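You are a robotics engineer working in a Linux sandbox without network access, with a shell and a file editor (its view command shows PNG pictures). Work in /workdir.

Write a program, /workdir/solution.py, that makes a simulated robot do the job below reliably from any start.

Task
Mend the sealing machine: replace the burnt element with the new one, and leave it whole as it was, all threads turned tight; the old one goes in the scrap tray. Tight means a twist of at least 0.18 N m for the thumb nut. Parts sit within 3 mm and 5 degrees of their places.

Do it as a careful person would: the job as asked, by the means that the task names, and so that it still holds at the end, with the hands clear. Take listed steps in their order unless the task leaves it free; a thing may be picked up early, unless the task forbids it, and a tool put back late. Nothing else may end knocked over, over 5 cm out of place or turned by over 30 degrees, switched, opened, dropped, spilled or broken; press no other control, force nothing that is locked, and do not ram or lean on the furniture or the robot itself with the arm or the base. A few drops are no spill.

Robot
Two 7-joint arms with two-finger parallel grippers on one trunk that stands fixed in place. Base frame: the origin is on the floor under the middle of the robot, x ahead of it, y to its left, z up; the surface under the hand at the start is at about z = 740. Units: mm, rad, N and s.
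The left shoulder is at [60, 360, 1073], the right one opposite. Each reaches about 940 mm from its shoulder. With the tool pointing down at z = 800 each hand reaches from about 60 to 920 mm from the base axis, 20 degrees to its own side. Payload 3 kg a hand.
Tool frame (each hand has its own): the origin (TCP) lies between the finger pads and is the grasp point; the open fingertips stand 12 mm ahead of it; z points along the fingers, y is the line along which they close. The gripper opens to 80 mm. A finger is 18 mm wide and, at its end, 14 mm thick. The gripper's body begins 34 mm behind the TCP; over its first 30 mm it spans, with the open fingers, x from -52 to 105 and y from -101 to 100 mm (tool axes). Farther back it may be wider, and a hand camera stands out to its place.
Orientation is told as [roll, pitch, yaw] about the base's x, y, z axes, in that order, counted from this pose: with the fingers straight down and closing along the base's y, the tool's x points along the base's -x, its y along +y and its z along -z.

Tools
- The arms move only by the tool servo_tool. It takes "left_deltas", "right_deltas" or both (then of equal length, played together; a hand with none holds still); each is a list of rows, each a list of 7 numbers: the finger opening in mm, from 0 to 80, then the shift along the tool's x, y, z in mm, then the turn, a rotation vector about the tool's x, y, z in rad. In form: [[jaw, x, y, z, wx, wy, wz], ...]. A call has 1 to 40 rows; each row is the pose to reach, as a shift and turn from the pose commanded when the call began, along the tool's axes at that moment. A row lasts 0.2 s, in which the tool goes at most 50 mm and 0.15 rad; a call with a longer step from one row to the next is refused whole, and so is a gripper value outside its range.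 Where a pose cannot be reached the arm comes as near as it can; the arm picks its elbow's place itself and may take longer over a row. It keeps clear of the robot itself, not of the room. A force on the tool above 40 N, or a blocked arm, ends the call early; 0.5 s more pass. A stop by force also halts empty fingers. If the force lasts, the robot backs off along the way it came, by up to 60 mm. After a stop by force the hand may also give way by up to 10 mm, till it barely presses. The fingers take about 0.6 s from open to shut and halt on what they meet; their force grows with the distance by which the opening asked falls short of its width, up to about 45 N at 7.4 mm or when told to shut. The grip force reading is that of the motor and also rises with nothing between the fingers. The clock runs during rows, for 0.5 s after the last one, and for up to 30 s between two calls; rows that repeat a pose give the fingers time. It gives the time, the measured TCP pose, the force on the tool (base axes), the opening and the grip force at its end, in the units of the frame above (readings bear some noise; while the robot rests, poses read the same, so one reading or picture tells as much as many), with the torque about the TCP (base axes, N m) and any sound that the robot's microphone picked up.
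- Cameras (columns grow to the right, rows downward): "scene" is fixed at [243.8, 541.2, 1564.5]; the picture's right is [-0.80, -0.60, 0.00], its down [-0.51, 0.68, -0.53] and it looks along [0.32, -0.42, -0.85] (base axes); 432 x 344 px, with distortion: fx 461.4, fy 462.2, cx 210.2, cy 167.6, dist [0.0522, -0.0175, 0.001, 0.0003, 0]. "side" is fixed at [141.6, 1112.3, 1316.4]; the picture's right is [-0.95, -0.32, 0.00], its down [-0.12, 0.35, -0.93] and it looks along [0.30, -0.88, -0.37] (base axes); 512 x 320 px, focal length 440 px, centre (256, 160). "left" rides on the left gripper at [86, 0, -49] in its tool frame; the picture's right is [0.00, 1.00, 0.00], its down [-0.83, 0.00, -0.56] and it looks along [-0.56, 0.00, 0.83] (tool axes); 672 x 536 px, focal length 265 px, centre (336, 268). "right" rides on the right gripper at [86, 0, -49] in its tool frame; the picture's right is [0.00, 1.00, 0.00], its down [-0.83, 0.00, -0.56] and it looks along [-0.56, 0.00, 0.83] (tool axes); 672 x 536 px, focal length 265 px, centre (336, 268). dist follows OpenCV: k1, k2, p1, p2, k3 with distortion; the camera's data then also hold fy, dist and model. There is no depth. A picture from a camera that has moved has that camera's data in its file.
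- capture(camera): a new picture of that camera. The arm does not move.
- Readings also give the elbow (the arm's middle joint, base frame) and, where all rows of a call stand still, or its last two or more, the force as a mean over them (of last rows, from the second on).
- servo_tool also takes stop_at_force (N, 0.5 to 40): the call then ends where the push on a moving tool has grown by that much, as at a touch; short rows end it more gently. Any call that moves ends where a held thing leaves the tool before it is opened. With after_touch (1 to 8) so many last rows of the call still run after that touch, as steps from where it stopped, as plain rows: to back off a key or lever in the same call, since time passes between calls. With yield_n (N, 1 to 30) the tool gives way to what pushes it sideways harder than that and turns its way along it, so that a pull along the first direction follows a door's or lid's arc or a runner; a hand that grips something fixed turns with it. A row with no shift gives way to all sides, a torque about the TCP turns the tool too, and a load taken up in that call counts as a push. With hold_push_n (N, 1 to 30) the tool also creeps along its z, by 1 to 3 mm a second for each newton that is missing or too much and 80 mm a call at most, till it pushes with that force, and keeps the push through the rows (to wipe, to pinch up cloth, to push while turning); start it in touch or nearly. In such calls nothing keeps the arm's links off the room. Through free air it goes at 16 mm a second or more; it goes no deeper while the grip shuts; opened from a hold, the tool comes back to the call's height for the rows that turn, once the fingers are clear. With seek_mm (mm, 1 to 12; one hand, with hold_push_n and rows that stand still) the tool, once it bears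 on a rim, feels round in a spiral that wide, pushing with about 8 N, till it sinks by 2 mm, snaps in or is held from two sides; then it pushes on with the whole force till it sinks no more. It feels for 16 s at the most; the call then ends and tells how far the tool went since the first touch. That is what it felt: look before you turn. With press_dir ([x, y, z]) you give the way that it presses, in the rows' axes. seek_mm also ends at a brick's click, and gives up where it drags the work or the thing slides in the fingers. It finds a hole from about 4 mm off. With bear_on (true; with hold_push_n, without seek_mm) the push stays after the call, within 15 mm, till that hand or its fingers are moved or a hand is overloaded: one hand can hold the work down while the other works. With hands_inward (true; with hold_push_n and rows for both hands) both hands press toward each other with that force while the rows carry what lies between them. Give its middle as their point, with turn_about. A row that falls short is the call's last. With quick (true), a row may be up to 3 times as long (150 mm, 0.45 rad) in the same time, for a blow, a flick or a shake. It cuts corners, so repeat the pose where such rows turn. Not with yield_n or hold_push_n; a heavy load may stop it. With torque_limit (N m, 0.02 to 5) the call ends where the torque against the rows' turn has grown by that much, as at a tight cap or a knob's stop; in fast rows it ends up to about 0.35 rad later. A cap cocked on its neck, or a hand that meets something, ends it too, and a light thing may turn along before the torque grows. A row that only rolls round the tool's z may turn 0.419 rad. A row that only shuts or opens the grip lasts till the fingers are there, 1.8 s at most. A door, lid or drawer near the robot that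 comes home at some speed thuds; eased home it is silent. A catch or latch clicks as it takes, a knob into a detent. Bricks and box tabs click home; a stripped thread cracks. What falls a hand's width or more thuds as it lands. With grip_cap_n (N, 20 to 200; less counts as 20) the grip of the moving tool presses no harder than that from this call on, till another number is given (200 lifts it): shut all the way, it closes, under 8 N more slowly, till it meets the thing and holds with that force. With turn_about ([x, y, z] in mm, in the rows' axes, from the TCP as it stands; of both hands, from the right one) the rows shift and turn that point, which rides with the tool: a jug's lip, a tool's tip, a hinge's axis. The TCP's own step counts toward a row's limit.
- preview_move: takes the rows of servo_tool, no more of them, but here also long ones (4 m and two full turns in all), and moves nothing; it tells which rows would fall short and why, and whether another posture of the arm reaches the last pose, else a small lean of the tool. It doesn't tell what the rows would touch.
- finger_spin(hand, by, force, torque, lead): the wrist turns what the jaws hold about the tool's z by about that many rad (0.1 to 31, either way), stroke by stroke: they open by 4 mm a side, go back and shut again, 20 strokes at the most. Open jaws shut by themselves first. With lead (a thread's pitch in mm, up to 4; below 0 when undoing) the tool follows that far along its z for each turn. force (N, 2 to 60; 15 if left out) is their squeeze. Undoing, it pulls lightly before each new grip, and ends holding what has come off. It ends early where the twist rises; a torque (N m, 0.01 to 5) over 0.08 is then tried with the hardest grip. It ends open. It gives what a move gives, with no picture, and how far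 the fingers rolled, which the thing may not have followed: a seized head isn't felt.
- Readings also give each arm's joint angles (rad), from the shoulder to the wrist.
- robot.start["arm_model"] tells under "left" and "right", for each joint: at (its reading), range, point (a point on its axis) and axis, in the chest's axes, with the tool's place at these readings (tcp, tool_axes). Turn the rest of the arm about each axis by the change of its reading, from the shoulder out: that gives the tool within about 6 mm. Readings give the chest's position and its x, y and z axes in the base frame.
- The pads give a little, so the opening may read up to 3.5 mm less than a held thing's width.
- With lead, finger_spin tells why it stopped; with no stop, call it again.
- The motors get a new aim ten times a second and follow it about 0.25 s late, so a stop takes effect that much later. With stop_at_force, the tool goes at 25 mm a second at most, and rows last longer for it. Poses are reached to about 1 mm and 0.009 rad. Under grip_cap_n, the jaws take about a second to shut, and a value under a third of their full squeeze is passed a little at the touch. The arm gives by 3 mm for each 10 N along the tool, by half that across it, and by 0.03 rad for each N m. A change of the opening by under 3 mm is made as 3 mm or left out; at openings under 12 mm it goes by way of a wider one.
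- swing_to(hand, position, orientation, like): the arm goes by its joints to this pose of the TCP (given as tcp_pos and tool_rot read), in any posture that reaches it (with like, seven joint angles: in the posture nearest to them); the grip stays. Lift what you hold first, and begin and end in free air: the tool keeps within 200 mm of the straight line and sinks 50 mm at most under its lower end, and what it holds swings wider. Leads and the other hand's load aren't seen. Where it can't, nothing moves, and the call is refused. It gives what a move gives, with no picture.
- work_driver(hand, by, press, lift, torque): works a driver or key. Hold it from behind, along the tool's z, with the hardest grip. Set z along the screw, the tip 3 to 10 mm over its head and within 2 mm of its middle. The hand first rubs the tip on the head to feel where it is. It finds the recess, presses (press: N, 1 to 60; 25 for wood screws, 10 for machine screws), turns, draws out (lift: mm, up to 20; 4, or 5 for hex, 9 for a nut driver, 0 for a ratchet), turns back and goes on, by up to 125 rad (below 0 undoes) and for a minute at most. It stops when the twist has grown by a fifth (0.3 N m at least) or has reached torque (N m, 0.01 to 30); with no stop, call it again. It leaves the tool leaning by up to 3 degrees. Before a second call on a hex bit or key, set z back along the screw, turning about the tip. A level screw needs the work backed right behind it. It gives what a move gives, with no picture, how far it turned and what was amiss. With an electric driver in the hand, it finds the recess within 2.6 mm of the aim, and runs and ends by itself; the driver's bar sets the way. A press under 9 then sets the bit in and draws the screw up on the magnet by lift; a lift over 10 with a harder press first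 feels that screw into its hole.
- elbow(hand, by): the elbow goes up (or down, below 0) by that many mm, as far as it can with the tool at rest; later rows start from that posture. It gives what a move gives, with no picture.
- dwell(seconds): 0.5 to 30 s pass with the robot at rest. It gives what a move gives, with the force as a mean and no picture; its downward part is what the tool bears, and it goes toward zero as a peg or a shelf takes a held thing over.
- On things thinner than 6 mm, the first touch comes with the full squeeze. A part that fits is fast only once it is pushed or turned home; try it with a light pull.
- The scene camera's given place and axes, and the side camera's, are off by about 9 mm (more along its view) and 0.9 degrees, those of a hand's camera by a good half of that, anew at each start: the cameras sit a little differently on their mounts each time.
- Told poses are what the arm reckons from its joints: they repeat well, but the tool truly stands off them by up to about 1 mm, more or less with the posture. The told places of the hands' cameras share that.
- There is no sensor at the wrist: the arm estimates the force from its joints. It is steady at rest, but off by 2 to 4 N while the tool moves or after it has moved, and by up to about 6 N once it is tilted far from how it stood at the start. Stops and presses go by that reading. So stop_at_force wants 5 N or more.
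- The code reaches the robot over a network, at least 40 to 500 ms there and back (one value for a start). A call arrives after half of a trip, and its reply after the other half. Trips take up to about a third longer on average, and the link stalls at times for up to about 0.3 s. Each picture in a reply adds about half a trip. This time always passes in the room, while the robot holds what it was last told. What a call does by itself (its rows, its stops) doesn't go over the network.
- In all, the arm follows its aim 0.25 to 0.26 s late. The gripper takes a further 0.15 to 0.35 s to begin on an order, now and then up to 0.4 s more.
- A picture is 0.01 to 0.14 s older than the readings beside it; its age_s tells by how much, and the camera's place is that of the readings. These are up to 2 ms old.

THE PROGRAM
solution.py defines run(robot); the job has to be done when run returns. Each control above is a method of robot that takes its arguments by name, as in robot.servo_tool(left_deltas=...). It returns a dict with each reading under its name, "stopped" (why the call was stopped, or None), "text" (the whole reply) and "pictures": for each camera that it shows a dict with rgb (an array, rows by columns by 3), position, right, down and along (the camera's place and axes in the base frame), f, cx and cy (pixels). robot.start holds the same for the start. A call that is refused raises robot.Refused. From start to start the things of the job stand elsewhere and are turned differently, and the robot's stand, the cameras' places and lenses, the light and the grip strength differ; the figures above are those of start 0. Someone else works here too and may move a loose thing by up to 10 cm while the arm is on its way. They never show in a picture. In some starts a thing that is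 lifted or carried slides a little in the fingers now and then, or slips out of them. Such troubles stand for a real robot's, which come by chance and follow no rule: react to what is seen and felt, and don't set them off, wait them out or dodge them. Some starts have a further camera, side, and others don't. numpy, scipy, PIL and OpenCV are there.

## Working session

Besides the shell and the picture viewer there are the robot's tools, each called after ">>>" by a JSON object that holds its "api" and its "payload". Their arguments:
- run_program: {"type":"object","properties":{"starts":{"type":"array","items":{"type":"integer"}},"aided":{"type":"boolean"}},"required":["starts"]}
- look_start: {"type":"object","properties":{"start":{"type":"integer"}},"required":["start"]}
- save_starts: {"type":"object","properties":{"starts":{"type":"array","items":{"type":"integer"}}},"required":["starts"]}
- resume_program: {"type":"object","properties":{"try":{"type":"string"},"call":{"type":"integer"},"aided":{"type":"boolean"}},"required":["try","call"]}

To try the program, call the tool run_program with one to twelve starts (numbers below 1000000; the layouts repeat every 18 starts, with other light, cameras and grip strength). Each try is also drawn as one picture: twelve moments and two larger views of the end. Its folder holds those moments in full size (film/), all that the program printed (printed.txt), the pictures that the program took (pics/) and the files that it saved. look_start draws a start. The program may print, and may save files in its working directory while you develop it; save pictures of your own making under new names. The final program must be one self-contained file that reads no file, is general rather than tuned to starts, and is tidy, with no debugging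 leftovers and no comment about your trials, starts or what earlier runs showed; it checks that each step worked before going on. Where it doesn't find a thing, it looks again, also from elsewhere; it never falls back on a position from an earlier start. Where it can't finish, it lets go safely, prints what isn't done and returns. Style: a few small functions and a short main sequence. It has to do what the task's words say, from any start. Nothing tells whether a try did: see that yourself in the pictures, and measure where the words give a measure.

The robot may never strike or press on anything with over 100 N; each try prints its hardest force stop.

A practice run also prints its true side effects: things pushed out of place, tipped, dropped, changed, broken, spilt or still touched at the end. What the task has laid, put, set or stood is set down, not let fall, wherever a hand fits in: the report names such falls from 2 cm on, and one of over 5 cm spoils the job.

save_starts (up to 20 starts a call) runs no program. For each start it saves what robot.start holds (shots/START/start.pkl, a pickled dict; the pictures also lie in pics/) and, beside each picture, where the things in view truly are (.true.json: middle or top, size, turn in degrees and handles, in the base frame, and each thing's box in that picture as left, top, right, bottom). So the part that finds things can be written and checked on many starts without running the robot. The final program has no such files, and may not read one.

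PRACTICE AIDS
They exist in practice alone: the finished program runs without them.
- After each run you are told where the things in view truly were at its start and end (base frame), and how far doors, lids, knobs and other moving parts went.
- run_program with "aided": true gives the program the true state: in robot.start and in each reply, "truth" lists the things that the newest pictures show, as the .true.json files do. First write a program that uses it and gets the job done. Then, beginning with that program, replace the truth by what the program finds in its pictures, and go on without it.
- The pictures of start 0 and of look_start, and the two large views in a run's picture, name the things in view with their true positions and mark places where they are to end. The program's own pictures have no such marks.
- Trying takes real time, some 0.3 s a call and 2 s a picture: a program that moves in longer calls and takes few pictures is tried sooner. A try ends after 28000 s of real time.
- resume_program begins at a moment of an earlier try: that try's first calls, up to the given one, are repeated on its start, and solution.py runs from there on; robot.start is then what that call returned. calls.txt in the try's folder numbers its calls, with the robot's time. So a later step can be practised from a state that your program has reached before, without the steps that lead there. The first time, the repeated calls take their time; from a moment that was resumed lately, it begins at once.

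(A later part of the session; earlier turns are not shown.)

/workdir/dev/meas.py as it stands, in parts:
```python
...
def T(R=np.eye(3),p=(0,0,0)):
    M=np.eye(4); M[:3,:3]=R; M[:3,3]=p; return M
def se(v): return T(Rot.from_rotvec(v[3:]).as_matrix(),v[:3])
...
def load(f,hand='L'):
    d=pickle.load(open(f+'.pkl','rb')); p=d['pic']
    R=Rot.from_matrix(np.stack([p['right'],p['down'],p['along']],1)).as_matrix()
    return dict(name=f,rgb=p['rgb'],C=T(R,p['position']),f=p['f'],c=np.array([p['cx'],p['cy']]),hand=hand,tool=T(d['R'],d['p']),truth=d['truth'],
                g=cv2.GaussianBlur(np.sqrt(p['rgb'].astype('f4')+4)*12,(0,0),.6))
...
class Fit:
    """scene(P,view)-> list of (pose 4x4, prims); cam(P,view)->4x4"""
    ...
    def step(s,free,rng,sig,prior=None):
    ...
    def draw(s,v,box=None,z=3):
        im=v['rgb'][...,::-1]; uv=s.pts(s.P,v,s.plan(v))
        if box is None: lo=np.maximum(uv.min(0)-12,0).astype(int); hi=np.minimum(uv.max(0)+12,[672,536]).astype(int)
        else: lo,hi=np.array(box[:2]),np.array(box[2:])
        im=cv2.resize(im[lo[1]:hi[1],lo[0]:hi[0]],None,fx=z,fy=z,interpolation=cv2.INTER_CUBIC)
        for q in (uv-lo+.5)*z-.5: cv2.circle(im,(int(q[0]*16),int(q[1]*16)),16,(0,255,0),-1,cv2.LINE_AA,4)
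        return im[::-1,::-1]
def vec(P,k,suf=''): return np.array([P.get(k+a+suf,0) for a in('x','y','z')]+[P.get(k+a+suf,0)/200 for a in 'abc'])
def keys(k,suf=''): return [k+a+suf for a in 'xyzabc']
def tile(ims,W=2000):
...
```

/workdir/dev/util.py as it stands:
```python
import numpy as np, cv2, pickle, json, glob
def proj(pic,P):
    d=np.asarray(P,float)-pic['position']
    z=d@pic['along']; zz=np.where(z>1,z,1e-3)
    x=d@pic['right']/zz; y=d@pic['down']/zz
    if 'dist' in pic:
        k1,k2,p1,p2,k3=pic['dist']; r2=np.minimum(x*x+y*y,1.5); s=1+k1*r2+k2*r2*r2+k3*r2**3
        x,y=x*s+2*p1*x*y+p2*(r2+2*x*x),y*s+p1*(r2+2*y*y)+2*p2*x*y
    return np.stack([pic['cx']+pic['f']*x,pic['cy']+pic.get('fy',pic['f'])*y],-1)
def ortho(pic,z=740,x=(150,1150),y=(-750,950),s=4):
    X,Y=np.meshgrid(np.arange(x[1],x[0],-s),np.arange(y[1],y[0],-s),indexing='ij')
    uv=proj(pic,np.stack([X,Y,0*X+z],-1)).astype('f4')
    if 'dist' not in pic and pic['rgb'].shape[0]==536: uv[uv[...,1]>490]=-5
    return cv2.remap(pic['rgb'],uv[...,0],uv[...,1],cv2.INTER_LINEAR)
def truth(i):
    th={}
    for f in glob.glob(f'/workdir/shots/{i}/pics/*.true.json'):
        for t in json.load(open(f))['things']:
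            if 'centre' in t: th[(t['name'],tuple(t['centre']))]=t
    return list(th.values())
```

View /workdir/v.png

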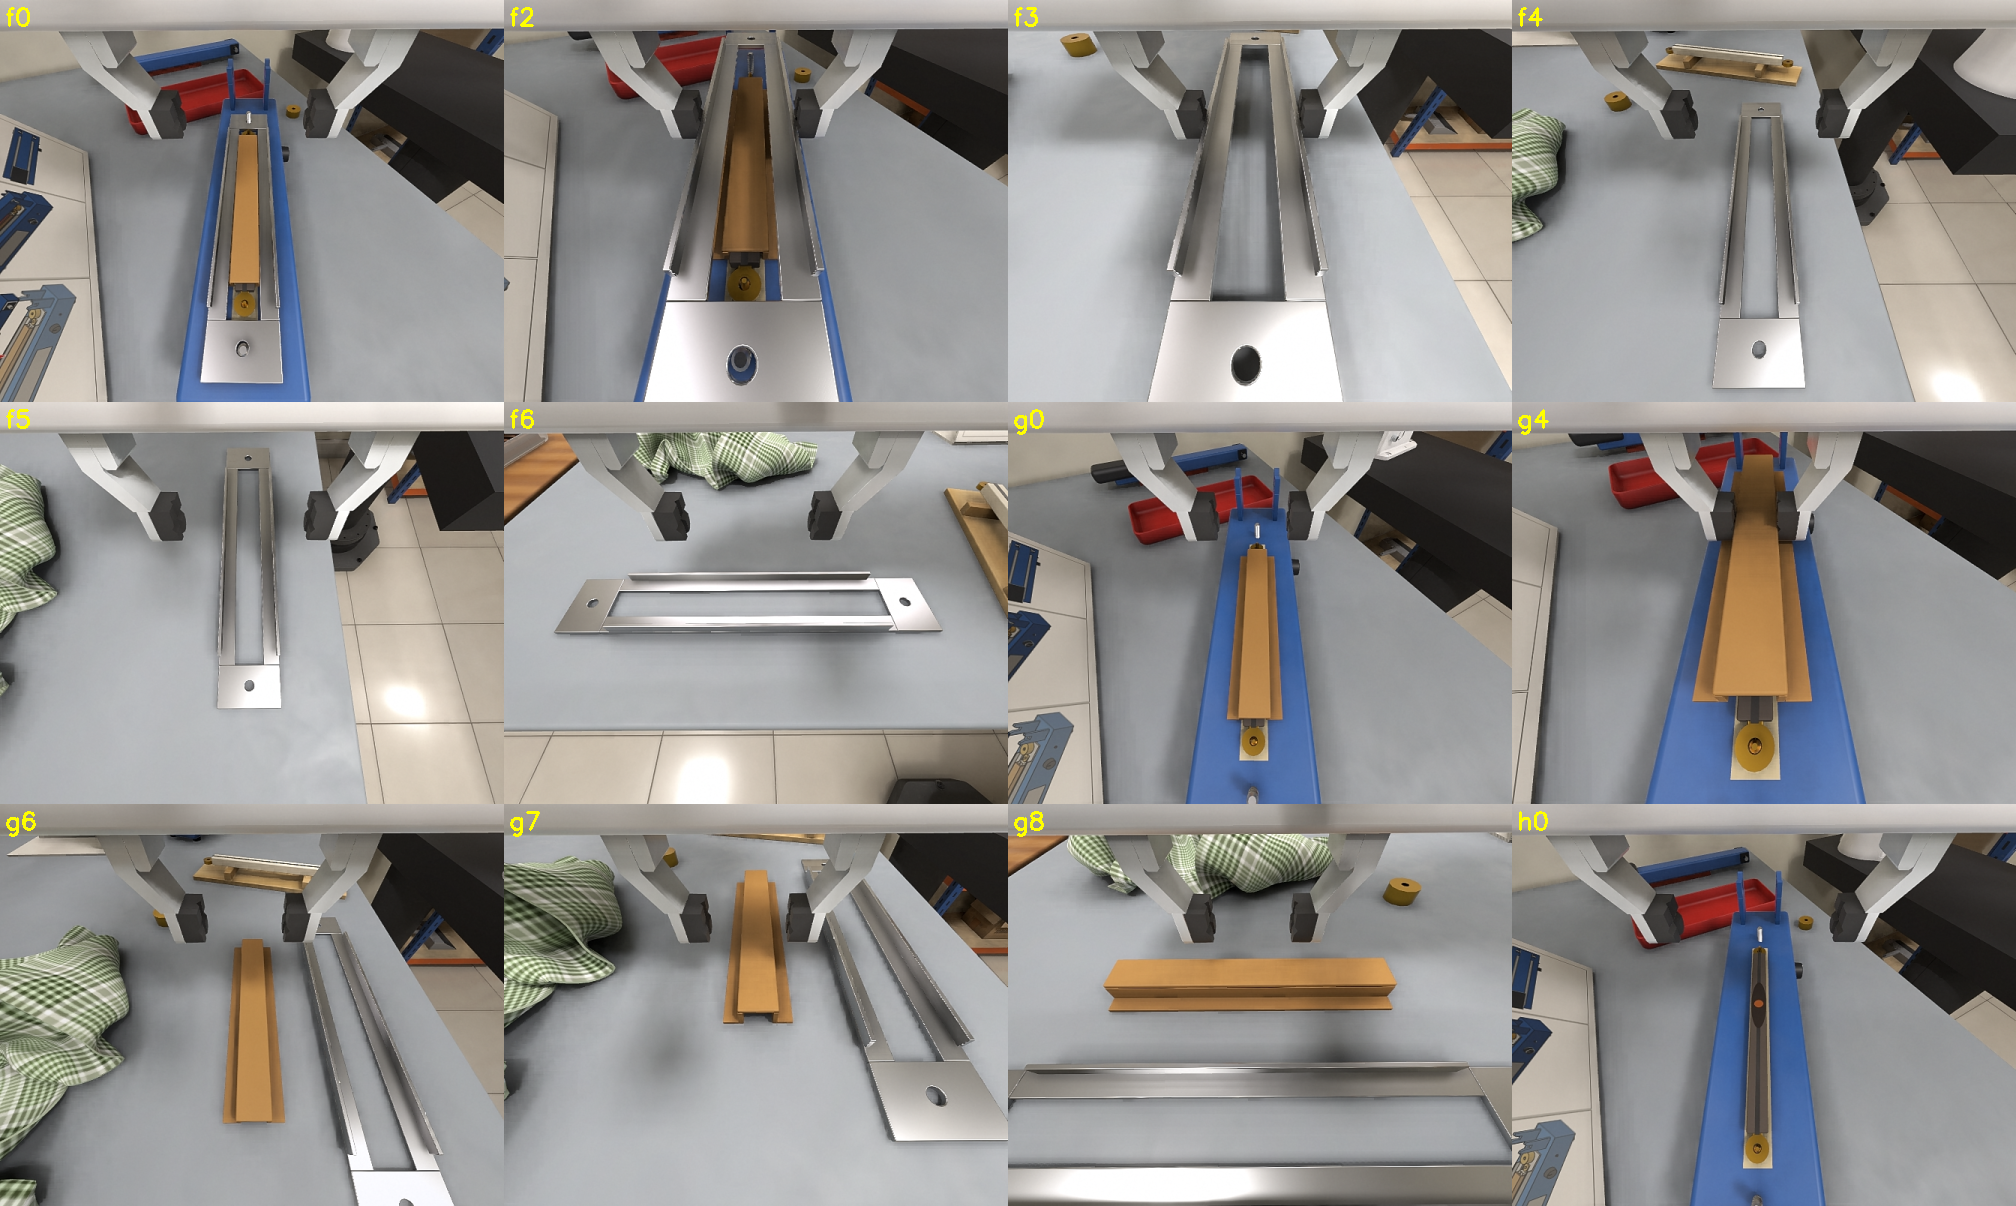

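View /workdir/v2.png

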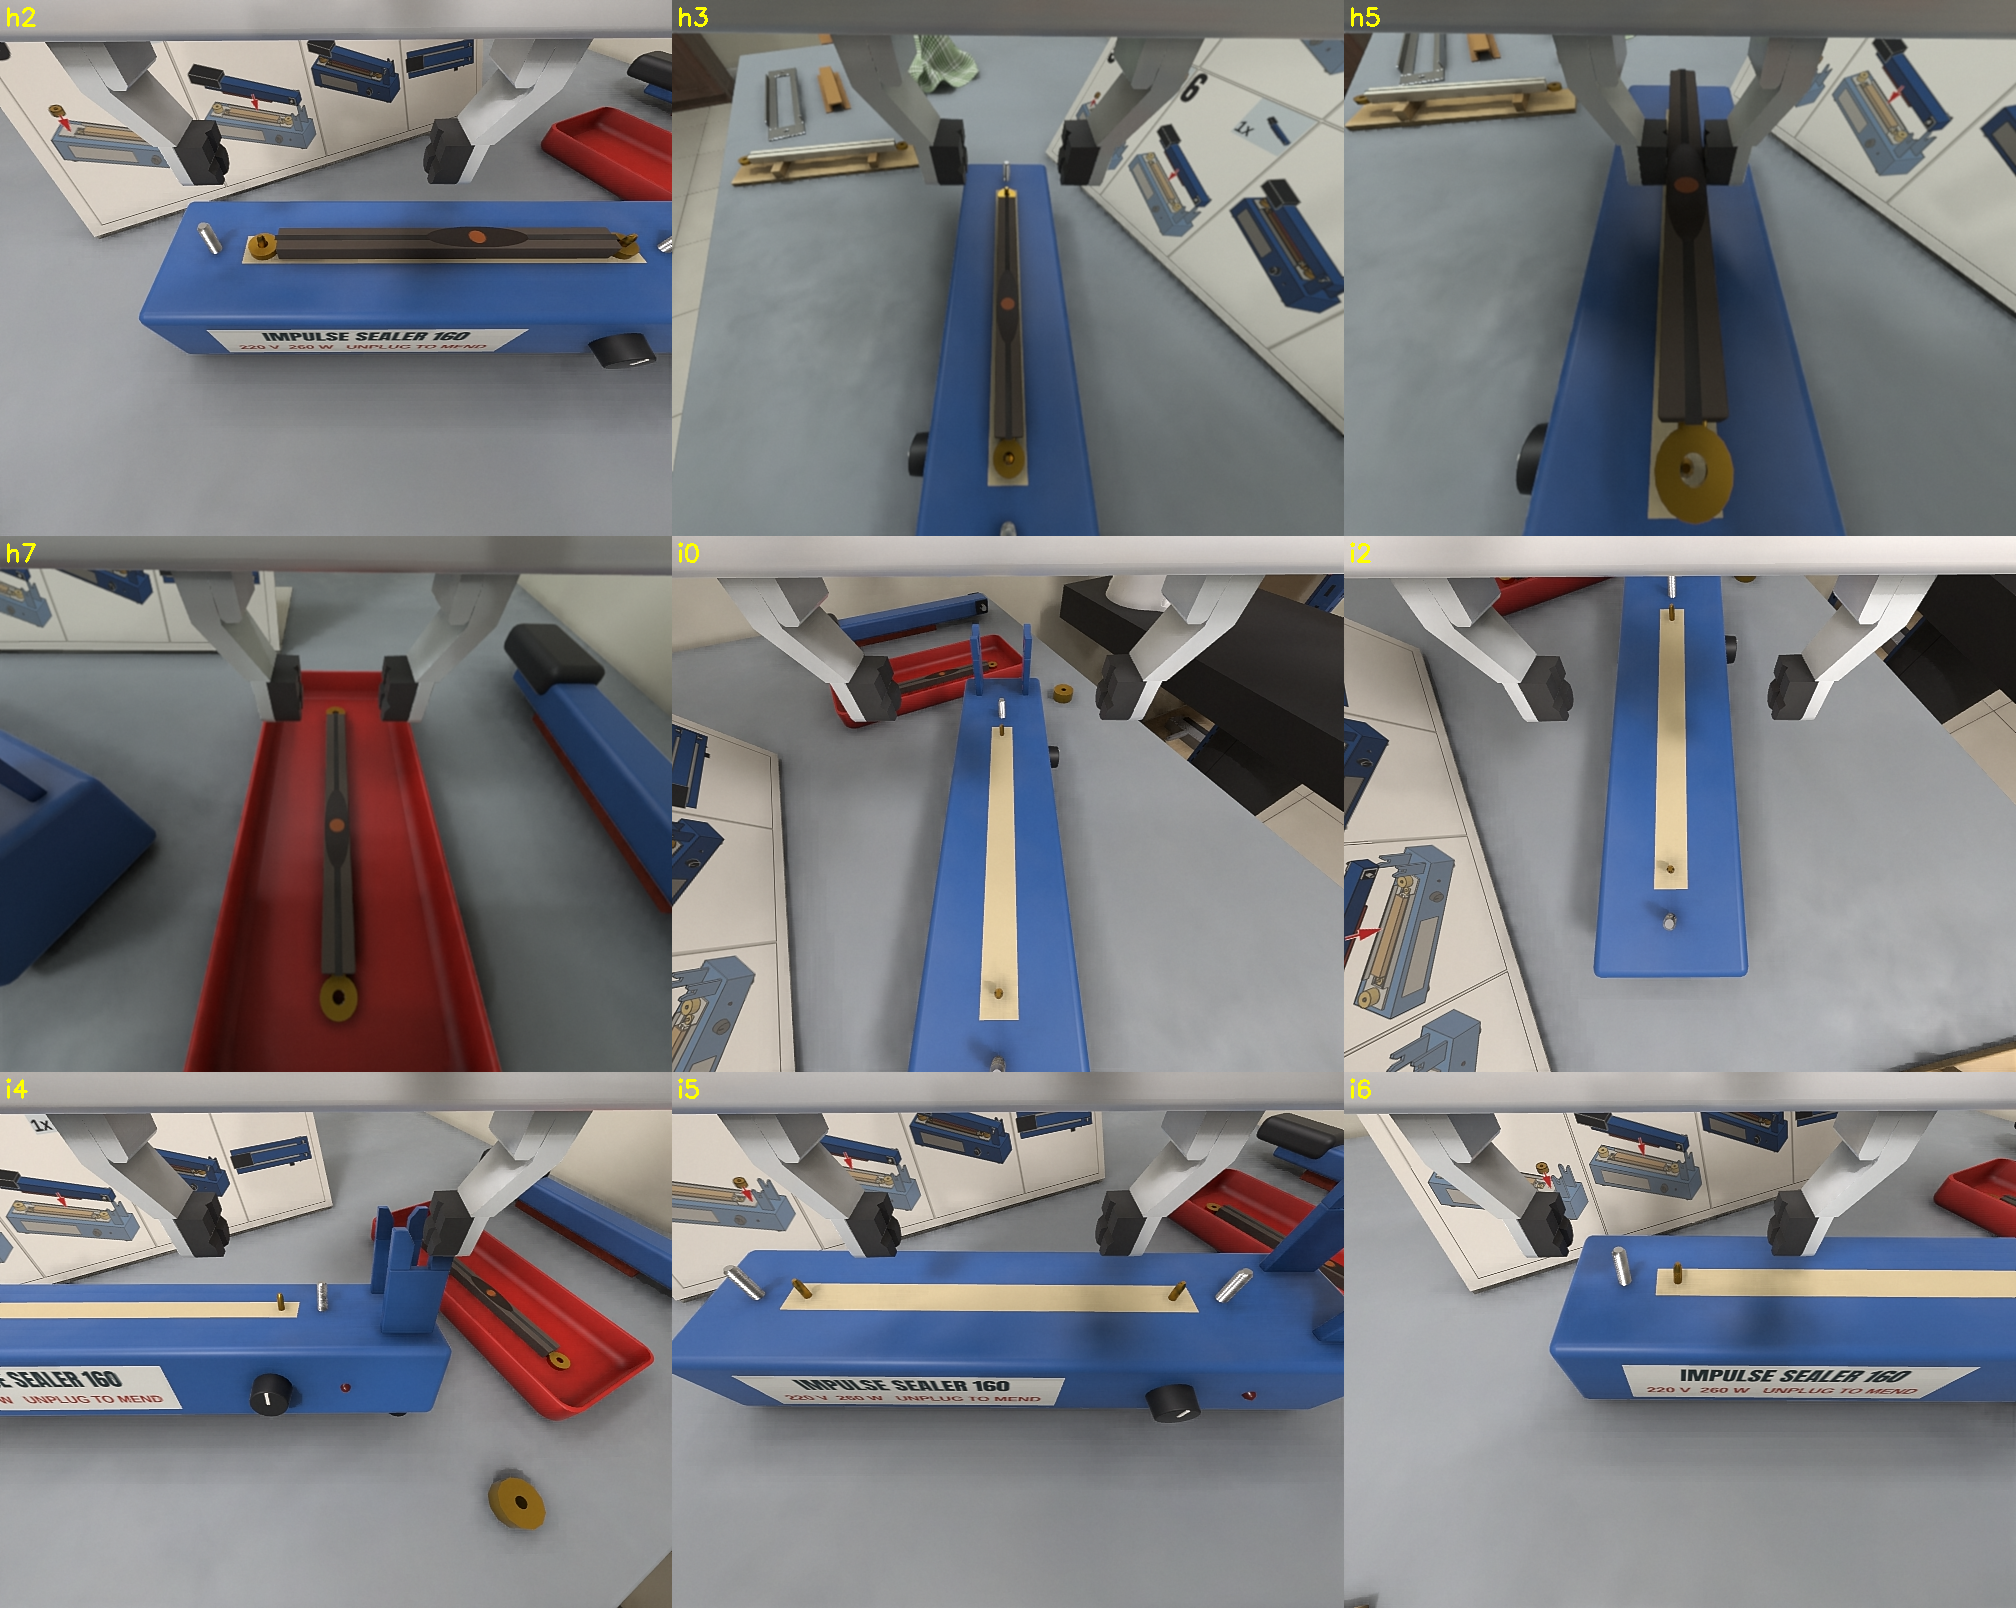

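```bash
cd /workdir; cat > dev/fit3.py <<'EOF'
import sys; sys.path.insert(0,'/workdir/dev')
from meas import *
R='/workdir/runs/'
def ld(run,n,grp,w=80):
    v=load(R+run+'_start0/'+n); v['grp']=grp; v['w']=w; v['id']=n; return v
V=[ld('003',f'b{i}','A') for i in range(9)]+[ld('002',f'm{i}','M') for i in range(4)]+[ld('002',f'n{i}','N') for i in range(2)]
V+=[ld('009','f0','F0',64)]+[ld('009',f'g{i}','G',36) for i in range(3)]+[ld('009',f'h{i}','H') for i in range(3)]+[ld('009',f'i{i}','I') for i in range(4)]+[ld('009',f'i{i}','J') for i in (5,6)]
V+=[ld('009',f'f{i}','F',64) for i in (4,5,6)]+[ld('009',f'g{i}','C',40) for i in (6,7,8)]+[ld('008','e2','E',40)]
P=dict(b0=-144.5,b1=184.5,bw=39.8,bz0=749,bz1=798,br=4,nu=117,nr=12.8,nh=3.1,cu=80,cw=10.4,cz=13,cf=19,cft=2,ci=8.4,fu=133,fw=24,fz=3,fi=101,fv=11,fh=4,gu=95,gz=10,gi=22.5,k0=149.5,k1=176.7,kv0=20,kv1=25.8,kz=851,sz=815,sr=2.9,
 su=100,sw=9,sZ=798.2,pu=92,pr=1.8,pz=806,eu=84,ew=7,ez=8.5,er=7.5,eh=2.7,et=3,l0=-112,l1=28,lz0=756,lz1=788,lv=40.2,
 a0=-125,a1=177.5,aw=16,az0=822,az1=848,ar=2.5,h0=-152.5,h1=-76,hw=20,hz0=831,hz1=857,hr=6,xu=163,xz=837,xr=4,xw=30)
def pose(k,x,y,a): P.update({k+'x':x,k+'y':y,k+'t':a})
pose('A',573.5,34,-116.4); pose('B',574,33,-116.4); pose('J',581.5,31,-117); pose('N',471,330,-15); pose('F',420,561,-90); pose('C',496,560,-90); pose('E',598,429,0)
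P['Z']=-1.
for k,x in zip(keys('L'),(-3.9,-.95,-5.7,-.3,.5,1.15)): P[k]=x
for v in V:
    for k in keys('d','@'+v['name']): P[k]=0
def cam(P,v): return v['C']@se(vec(P,'L'))@se(vec(P,'d','@'+v['name']))
def scene(P,v):
    g=lambda *a:[(-P[x[1:]] if x[0]=='-' else P[x]) if isinstance(x,str) else x for x in a]
    def M(k,z=0): return T(Rot.from_euler('z',P[k+'t'],degrees=True).as_matrix(),[P[k+'x'],P[k+'y'],P['Z']+z])
    def rect(a,b,c,d): return [('line',a,b),('line',b,c),('line',c,d),('line',d,a)]
    body=[('box',g('b0','b1','-bw','bw','bz0','bz1'),P['br']),('box',g('k0','k1','kv0','kv1',798,'kz')),('box',g('k0','k1','-kv1','-kv0',798,'kz'))]
    body+=rect(g('l0','-lv','lz0'),g('l1','-lv','lz0'),g('l1','-lv','lz1'),g('l0','-lv','lz1'))
    bare=rect(g('su','sw','sZ'),g('su','-sw','sZ'),g('-su','-sw','sZ'),g('-su','sw','sZ'))+[('cyl',g(u,0,'sr',798,'sz')) for u in('nu','-nu')]+[('cyl',g(u,0,'pr',798,'pz')) for u in('pu','-pu')]
    nut=lambda u,z:[('cyl',g(u,0,'nr',z,z+12)),('ring',g(u,0,z+12),P['nh'])]
    cover=[('box',g('-cu','cu','-cw','cw','cft','cz')),('box',g('-cu','cu','cw','cf',0,'cft')),('box',g('-cu','cu','-cf','-cw',0,'cft'))]
    frame=[('box',g('fi','fu','-fw','fw',0,'fz')),('box',g('-fu','-fi','-fw','fw',0,'fz')),('box',g('-fi','fi','fv','fw',0,'fz')),('box',g('-fi','fi','-fw','-fv',0,'fz')),
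        ('box',g('-gu','gu','gi','fw','fz','gz')),('box',g('-gu','gu','-fw','-gi','fz','gz')),('ring',g('nu',0,'fz'),P['fh']),('ring',g('-nu',0,'fz'),P['fh'])]
    elem=[('box',g('-eu','eu','-ew','ew',0,'ez'))]+[x for u in('pu','-pu') for x in (('cyl',g(u,0,'er',0,'et')),('ring',g(u,0,'et'),P['eh']))]
    arm=[('box',g('a0','a1','-aw','aw','az0','az1'),P['ar']),('box',g('h0','h1','-hw','hw','hz0','hz1'),P['hr']),('ycyl',g('xu','xz','xr','-xw','xw'))]
    k=v['grp']
    if k=='A': return [(M('A'),body+nut('nu',803)+nut('-nu',803)),(M('A',798),cover+elem),(M('A',800),frame)]
    if k=='M': return [(M('A'),body+arm+nut('nu',803)+nut('-nu',803)),(M('A',798),cover),(M('A',800),frame)]
    if k=='F0': return [(M('B'),body),(M('B',798),cover+elem),(M('B',800),frame)]
    if k=='G': return [(M('B'),body+bare),(M('B',798),cover+elem)]
    if k=='H': return [(M('B'),body+bare),(M('B',798),elem)]
    if k=='I': return [(M('B'),body+bare)]
    if k=='J': return [(M('J'),body+bare)]
    if k=='N': return [(M('N',756),elem)]
    if k=='F': return [(M('F',740),frame)]
    if k=='C': return [(M('C',740),cover)]
    if k=='E': return [(M('E',740),nut(0,0))]
F=Fit(V,P,scene,cam)
def show(ids,z=2.5,out='/workdir/v.png'): cv2.imwrite(out,tile([F.draw(v,z=z) for i in ids for v in V if v['id']==i]))
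base=keys('L')+[k+a for k in 'ABJNFCE' for a in 'xyt' if k+a!='Et']+['Z']
dv=[k for k in P if '@' in k]; prior={k:(0,.6) for k in dv}
sh=[k for k in P if k[0].islower() and '@' not in k and k not in('nu','bz1','lv','cu','fu')]
if __name__=='__main__':
    for rng,sig in((6,3),(4,1.5)): print(F.step(base,rng,sig))
    for rng,sig in((4,1.5),(3,1)): print(F.step(base+dv,rng,sig,prior))
    for rng,sig in((10,8),(8,5),(5,2)): print(F.step('l0 l1 lz0 lz1 a0 az0 h1 hz0 hw xu xz'.split(),rng,sig))
    for rng,sig in((5,2),(4,1.5),(3,1),(3,.8),(2,.6),(2,.6),(2,.5)): print(F.step(base+sh+dv,rng,sig,prior))
    print({k:float(round(v,2)) for k,v in P.items() if '@' not in k})
    pickle.dump(P,open('/workdir/dev/P3.pkl','wb'))
    show(['m1','m2','i6','h2','n1','g7'],2.4)
EOF
time python3 dev/fit3.py; python3 -c "
import sys; sys.path.insert(0,'dev')
from util import *
d=[];a=[];m=[]
for i in range(18):
    t=truth(i); n=[np.array(x['centre']) for x in t if x['name']=='thumb nut']; g=lambda k:np.array([x for x in t if x['name']==k][0]['centre'])
    if len(n)==2:
        d.append(np.linalg.norm(n[0]-n[1])); u=(n[0]-n[1])/d[-1]; u*=-np.sign(u[1]); c=(n[0]+n[1]+g('clamp frame'))/3; a.append((g('press arm')-c)@u); m.append((g('sealing machine')-c)@u)
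print(np.mean(d),np.std(d),np.mean(a),np.mean(m))"
```

```text
(np.float64(0.7680768952456436), 24026)
(np.float64(0.6573203246174782), 24033)
(np.float64(0.5246676673284657), 24034)
(np.float64(0.46652123710081356), 24010)
(np.float64(0.7048015799373388), 24008)
(np.float64(0.613243445753135), 24077)
(np.float64(0.4981196339940652), 24098)
(np.float64(0.3998550400249273), 24111)
(np.float64(0.36552531949569456), 24370)
(np.float64(0.3131381403192153), 24452)
(np.float64(0.2978809320354987), 24487)
(np.float64(0.2556343795578791), 24493)
(np.float64(0.24824706274204467), 24529)
(np.float64(0.24517660950316975), 24528)
{'b0': -144.89, 'b1': 184.64, 'bw': 39.77, 'bz0': 749.38, 'bz1': 798.0, 'br': 4.87, 'nu': 117.0, 'nr': 12.69, 'nh': 3.29, 'cu': 80.0, 'cw': 10.39, 'cz': 12.4, 'cf': 19.05, 'cft': 1.52, 'ci': 8.4, 'fu': 133.0, 'fw': 23.97, 'fz': 2.44, 'fi': 102.38, 'fv': 11.6, 'fh': 3.85, 'gu': 94.9, 'gz': 10.1, 'gi': 21.69, 'k0': 149.27, 'k1': 176.65, 'kv0': 20.02, 'kv1': 25.79, 'kz': 850.78, 'sz': 815.25, 'sr': 3.0, 'su': 102.09, 'sw': 9.13, 'sZ': 798.28, 'pu': 92.03, 'pr': 1.87, 'pz': 806.88, 'eu': 83.88, 'ew': 6.87, 'ez': 8.89, 'er': 7.4, 'eh': 2.5, 'et': 4.22, 'l0': -115.23, 'l1': 35.22, 'lz0': 754.73, 'lz1': 789.15, 'lv': 40.2, 'a0': -125.9, 'a1': 178.37, 'aw': 16.23, 'az0': 824.36, 'az1': 846.23, 'ar': 2.62, 'h0': -151.73, 'h1': -70.68, 'hw': 20.48, 'hz0': 833.78, 'hz1': 856.39, 'hr': 6.71, 'xu': 162.99, 'xz': 837.86, 'xr': 3.96, 'xw': 29.95, 'Ax': 573.41, 'Ay': 33.9, 'At': -116.44, 'Bx': 573.84, 'By': 32.95, 'Bt': -116.49, 'Jx': 581.37, 'Jy': 32.72, 'Jt': -117.23, 'Nx': 470.53, 'Ny': 330.45, 'Nt': -15.25, 'Fx': 418.99, 'Fy': 561.18, 'Ft': -89.93, 'Cx': 494.93, 'Cy': 560.72, 'Ct': -89.86, 'Ex': 597.53, 'Ey': 428.95, 'Et': 0.0, 'Z': -0.61, 'Lx': -3.87, 'Ly': -0.41, 'Lz':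 -7.43, 'La': -0.21, 'Lb': 0.48, 'Lc': 1.06}
233.7335208064531 0.4790477152347743 13.014469009467533 20.08041086628596
real	1m14.021s
user	1m17.157s
sys	0m1.611s
```

View /workdir/v.png

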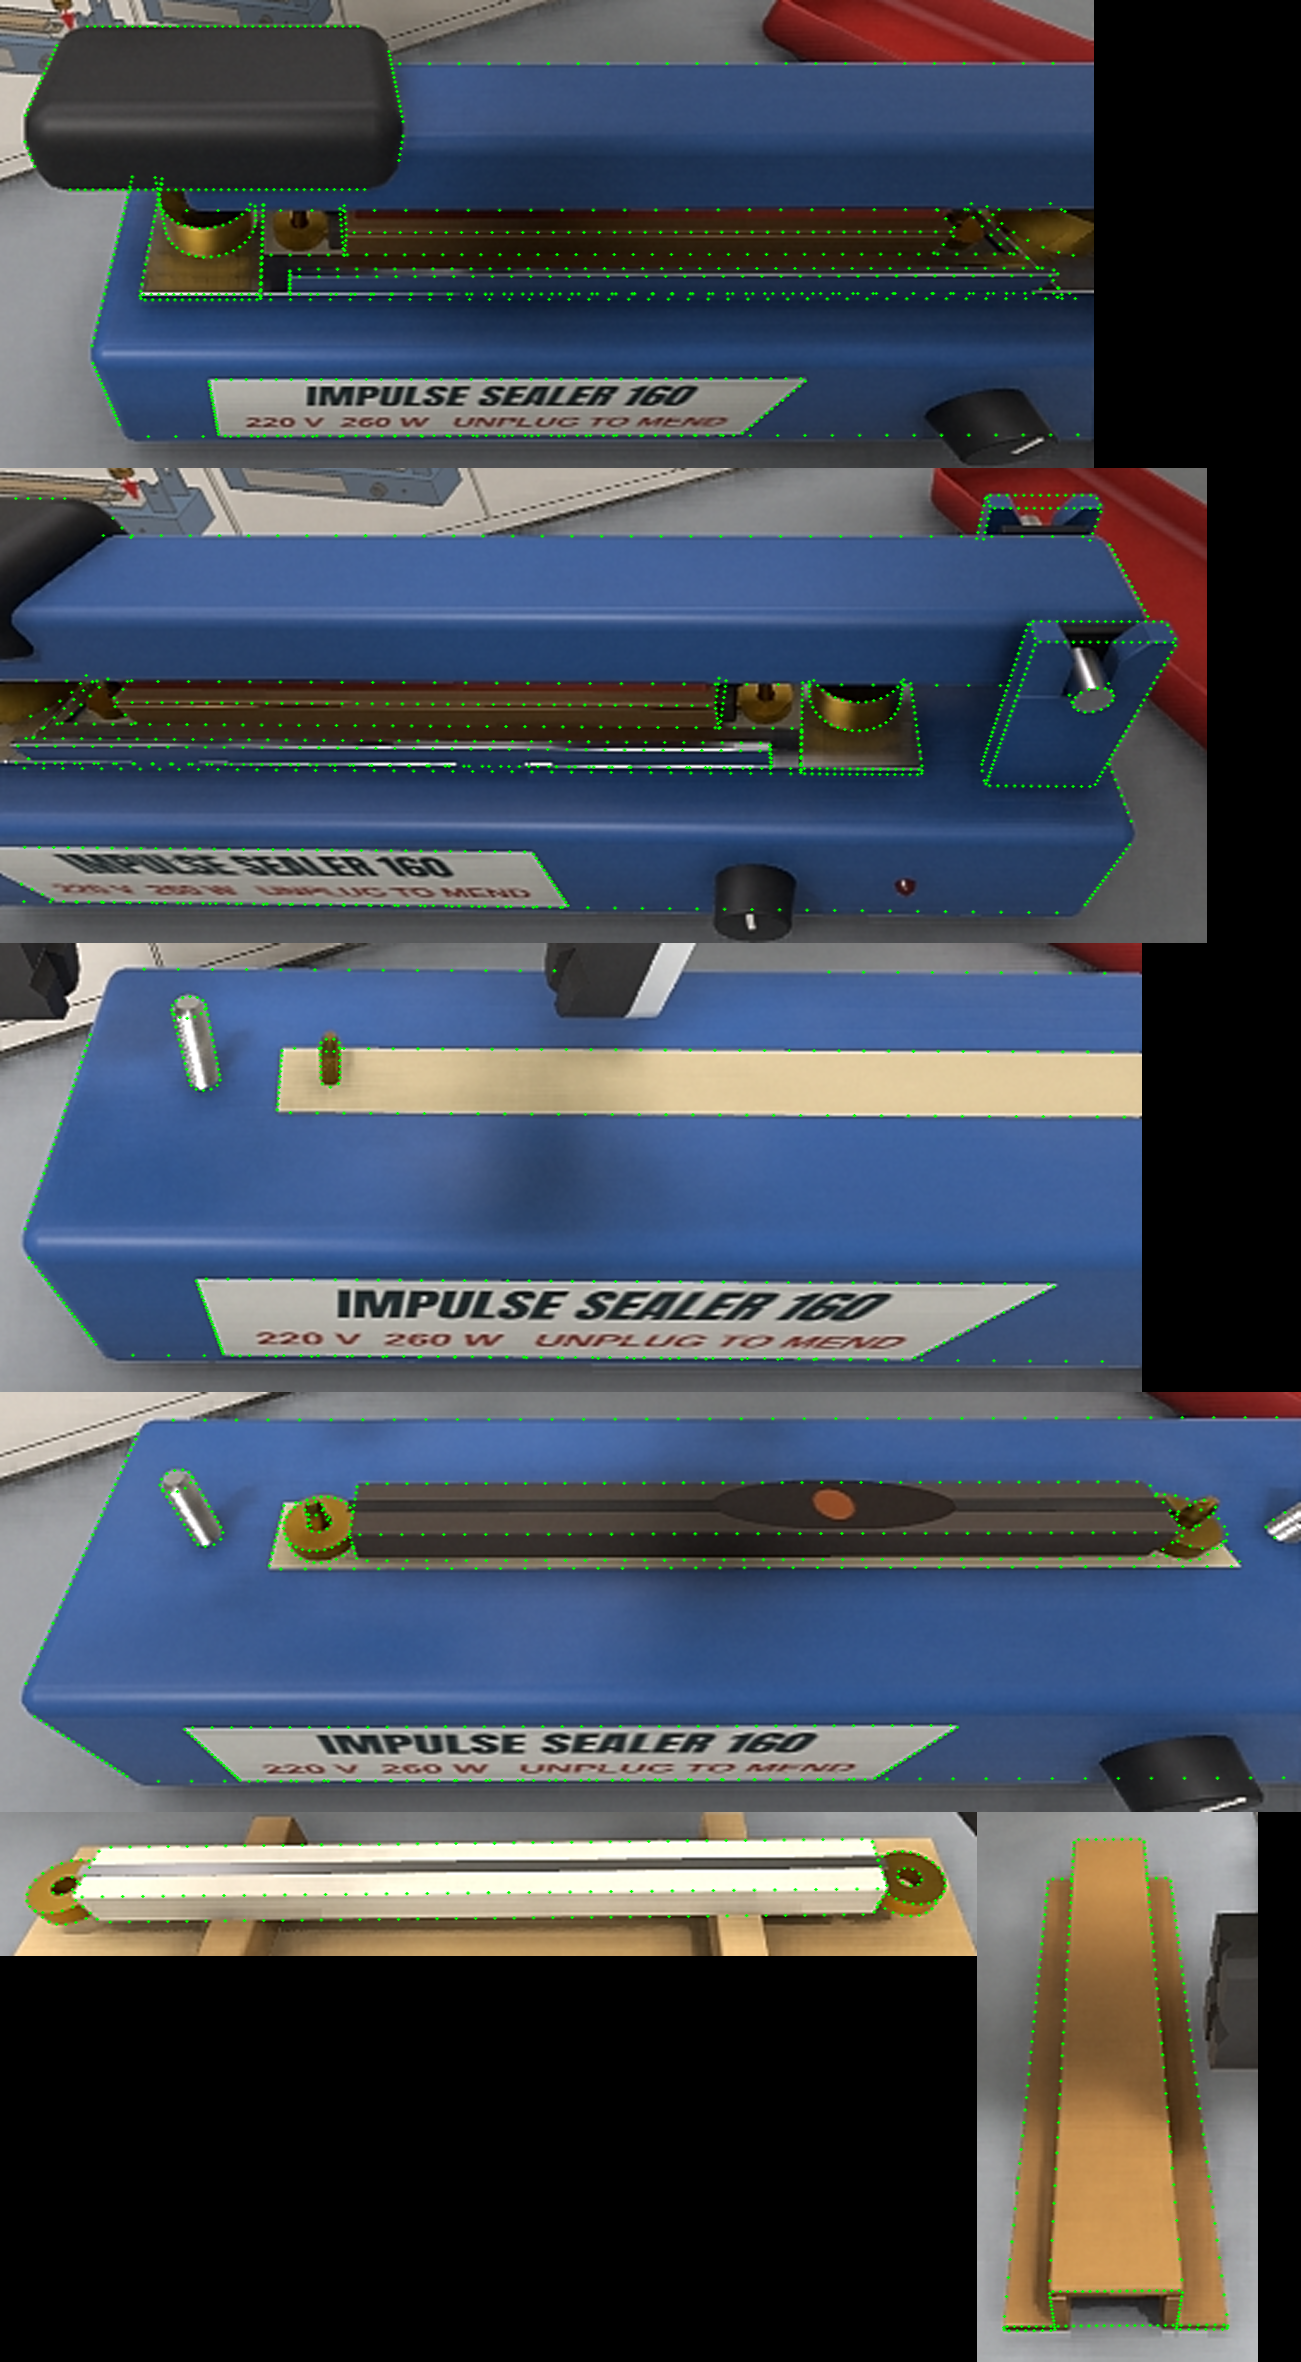

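```bash
cd /workdir; cat > dev/fit4.py <<'EOF'
import sys; sys.path.insert(0,'/workdir/dev')
from meas import *
P3=pickle.load(open('/workdir/dev/P3.pkl','rb'))
R='/workdir/runs/'
V=[]
for run,n,w in [('003','b1',80),('003','b2',80),('003','b4',80),('002','leaf1',80),('002','n0',80),('009','f4',64.4),('009','f6',64.4),('009','g6',40.5),('009','g7',40.5),('009','g0',36),('006','d1',0),('006','d2',0)]:
    v=load(R+run+'_start0/'+n); v['w']=w; v['id']=n; V.append(v)
print(np.mean([np.linalg.inv(v['tool'])@v['C'] for v in V],0).round(4), np.std([np.linalg.inv(v['tool'])@v['C'] for v in V],0).round(4))
Cn=np.mean([np.linalg.inv(v['tool'])@v['C'] for v in V],0)
P=dict(x0=-9,x1=9,y0=0,y1=9,y2=14,z0=-3.5,z1=11.5,oy=0,sx=9.5,sx0=-9.5,sy0=15.5,sz0=-3.5,sy1=26,sz1=-18.5,si0=8,si1=18,bz=-33,rx=0,rz=0,yi=0)
def cam(P,v): return Cn@se(vec(P3,'L'))
def scene(P,v):
    pr=[]
    for s in(1,-1):
        p=lambda x,y,z:[P[x],s*(v['w']/2+P[y]),P[z] if isinstance(z,str) else z]
        L=lambda a,b:pr.append(('line',p(*a),p(*b),'tool'))
        L(('x1','yi','z1'),('x1','y2','z1')); L(('x1','y1','z0'),('x1','y1','z1')); L(('x1','y2','z0'),('x1','y2','z1')); L(('x0','yi','z0'),('x0','si0','z0'))
        L(('sx','sy0','sz0'),('sx','sy1','sz1')); L(('sx','sy1','sz1'),('sx','sy1',-29)); L(('x1','yi','z0'),('x1','y1','z0'))
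    pr.append(('line',[31,-40,P['bz']],[31,40,P['bz']],'tool'))
    return [(T(Rot.from_rotvec([P['rx']/200,0,P['rz']/200]).as_matrix(),[0,P['oy'],0]),pr)]
F=Fit(V,P,scene,cam); P['bz']=-38
for rng,sig in((8,5),(6,3),(4,2),(3,1),(2,.5),(2,.5),(2,.5)): print(F.step('y1 y2 z0 z1 oy x0 x1 sx sy0 sy1 sz1 bz rx rz'.split(),rng,sig))
print({k:float(round(v,2)) for k,v in P.items()},{k:float(round(v,2)) for k,v in F.sd.items()})
for v in V: v['rgb']=(255*(v['rgb']/255.)**.7).astype('u1')
cv2.imwrite('/workdir/v.png',tile([F.draw(V[0],(430,335,640,510),5),F.draw(V[7],(230,335,420,510),5),F.draw(V[10],(255,335,445,510),5)],2100))
EOF
time python3 dev/fit4.py
```

```text
[[ 7.00000e-04 -8.27100e-01 -5.62100e-01  8.61969e+01]
 [ 1.00000e+00  4.00000e-04  6.00000e-04 -2.68000e-01]
 [-3.00000e-04 -5.62100e-01  8.27100e-01 -4.90913e+01]
 [ 0.00000e+00  0.00000e+00  0.00000e+00  1.00000e+00]] [[0.0006 0.0005 0.0007 0.2389]
 [0.     0.0006 0.0007 0.329 ]
 [0.0006 0.0007 0.0005 0.132 ]
 [0.     0.     0.     0.    ]]
(np.float64(0.3646524852273526), 2167)
(np.float64(0.3364529957085455), 2201)
(np.float64(0.3126120446105187), 2200)
(np.float64(0.2721136090926724), 2200)
(np.float64(0.23693125331508186), 2202)
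(np.float64(0.23061554383818844), 2199)
(np.float64(0.22519492916215736), 2198)
{'x0': -5.62, 'x1': 11.44, 'y0': 0.0, 'y1': 8.03, 'y2': 12.79, 'z0': -6.94, 'z1': 7.76, 'oy': -0.34, 'sx': 10.83, 'sx0': -9.5, 'sy0': 12.26, 'sz0': -3.5, 'sy1': 25.15, 'sz1': -22.58, 'si0': 8.0, 'si1': 18.0, 'bz': -38.88, 'rx': -0.2, 'rz': -0.3, 'yi': 0.0} {'y1': 0.11, 'y2': 0.12, 'z0': 0.15, 'z1': 0.18, 'oy': 0.05, 'x0': 0.33, 'x1': 0.2, 'sx': 0.37, 'sy0': 0.41, 'sy1': 0.27, 'sz1': 0.27, 'bz': 0.02, 'rx': 0.19, 'rz': 0.38}
real	0m2.141s
user	0m1.769s
sys	0m0.309s
```

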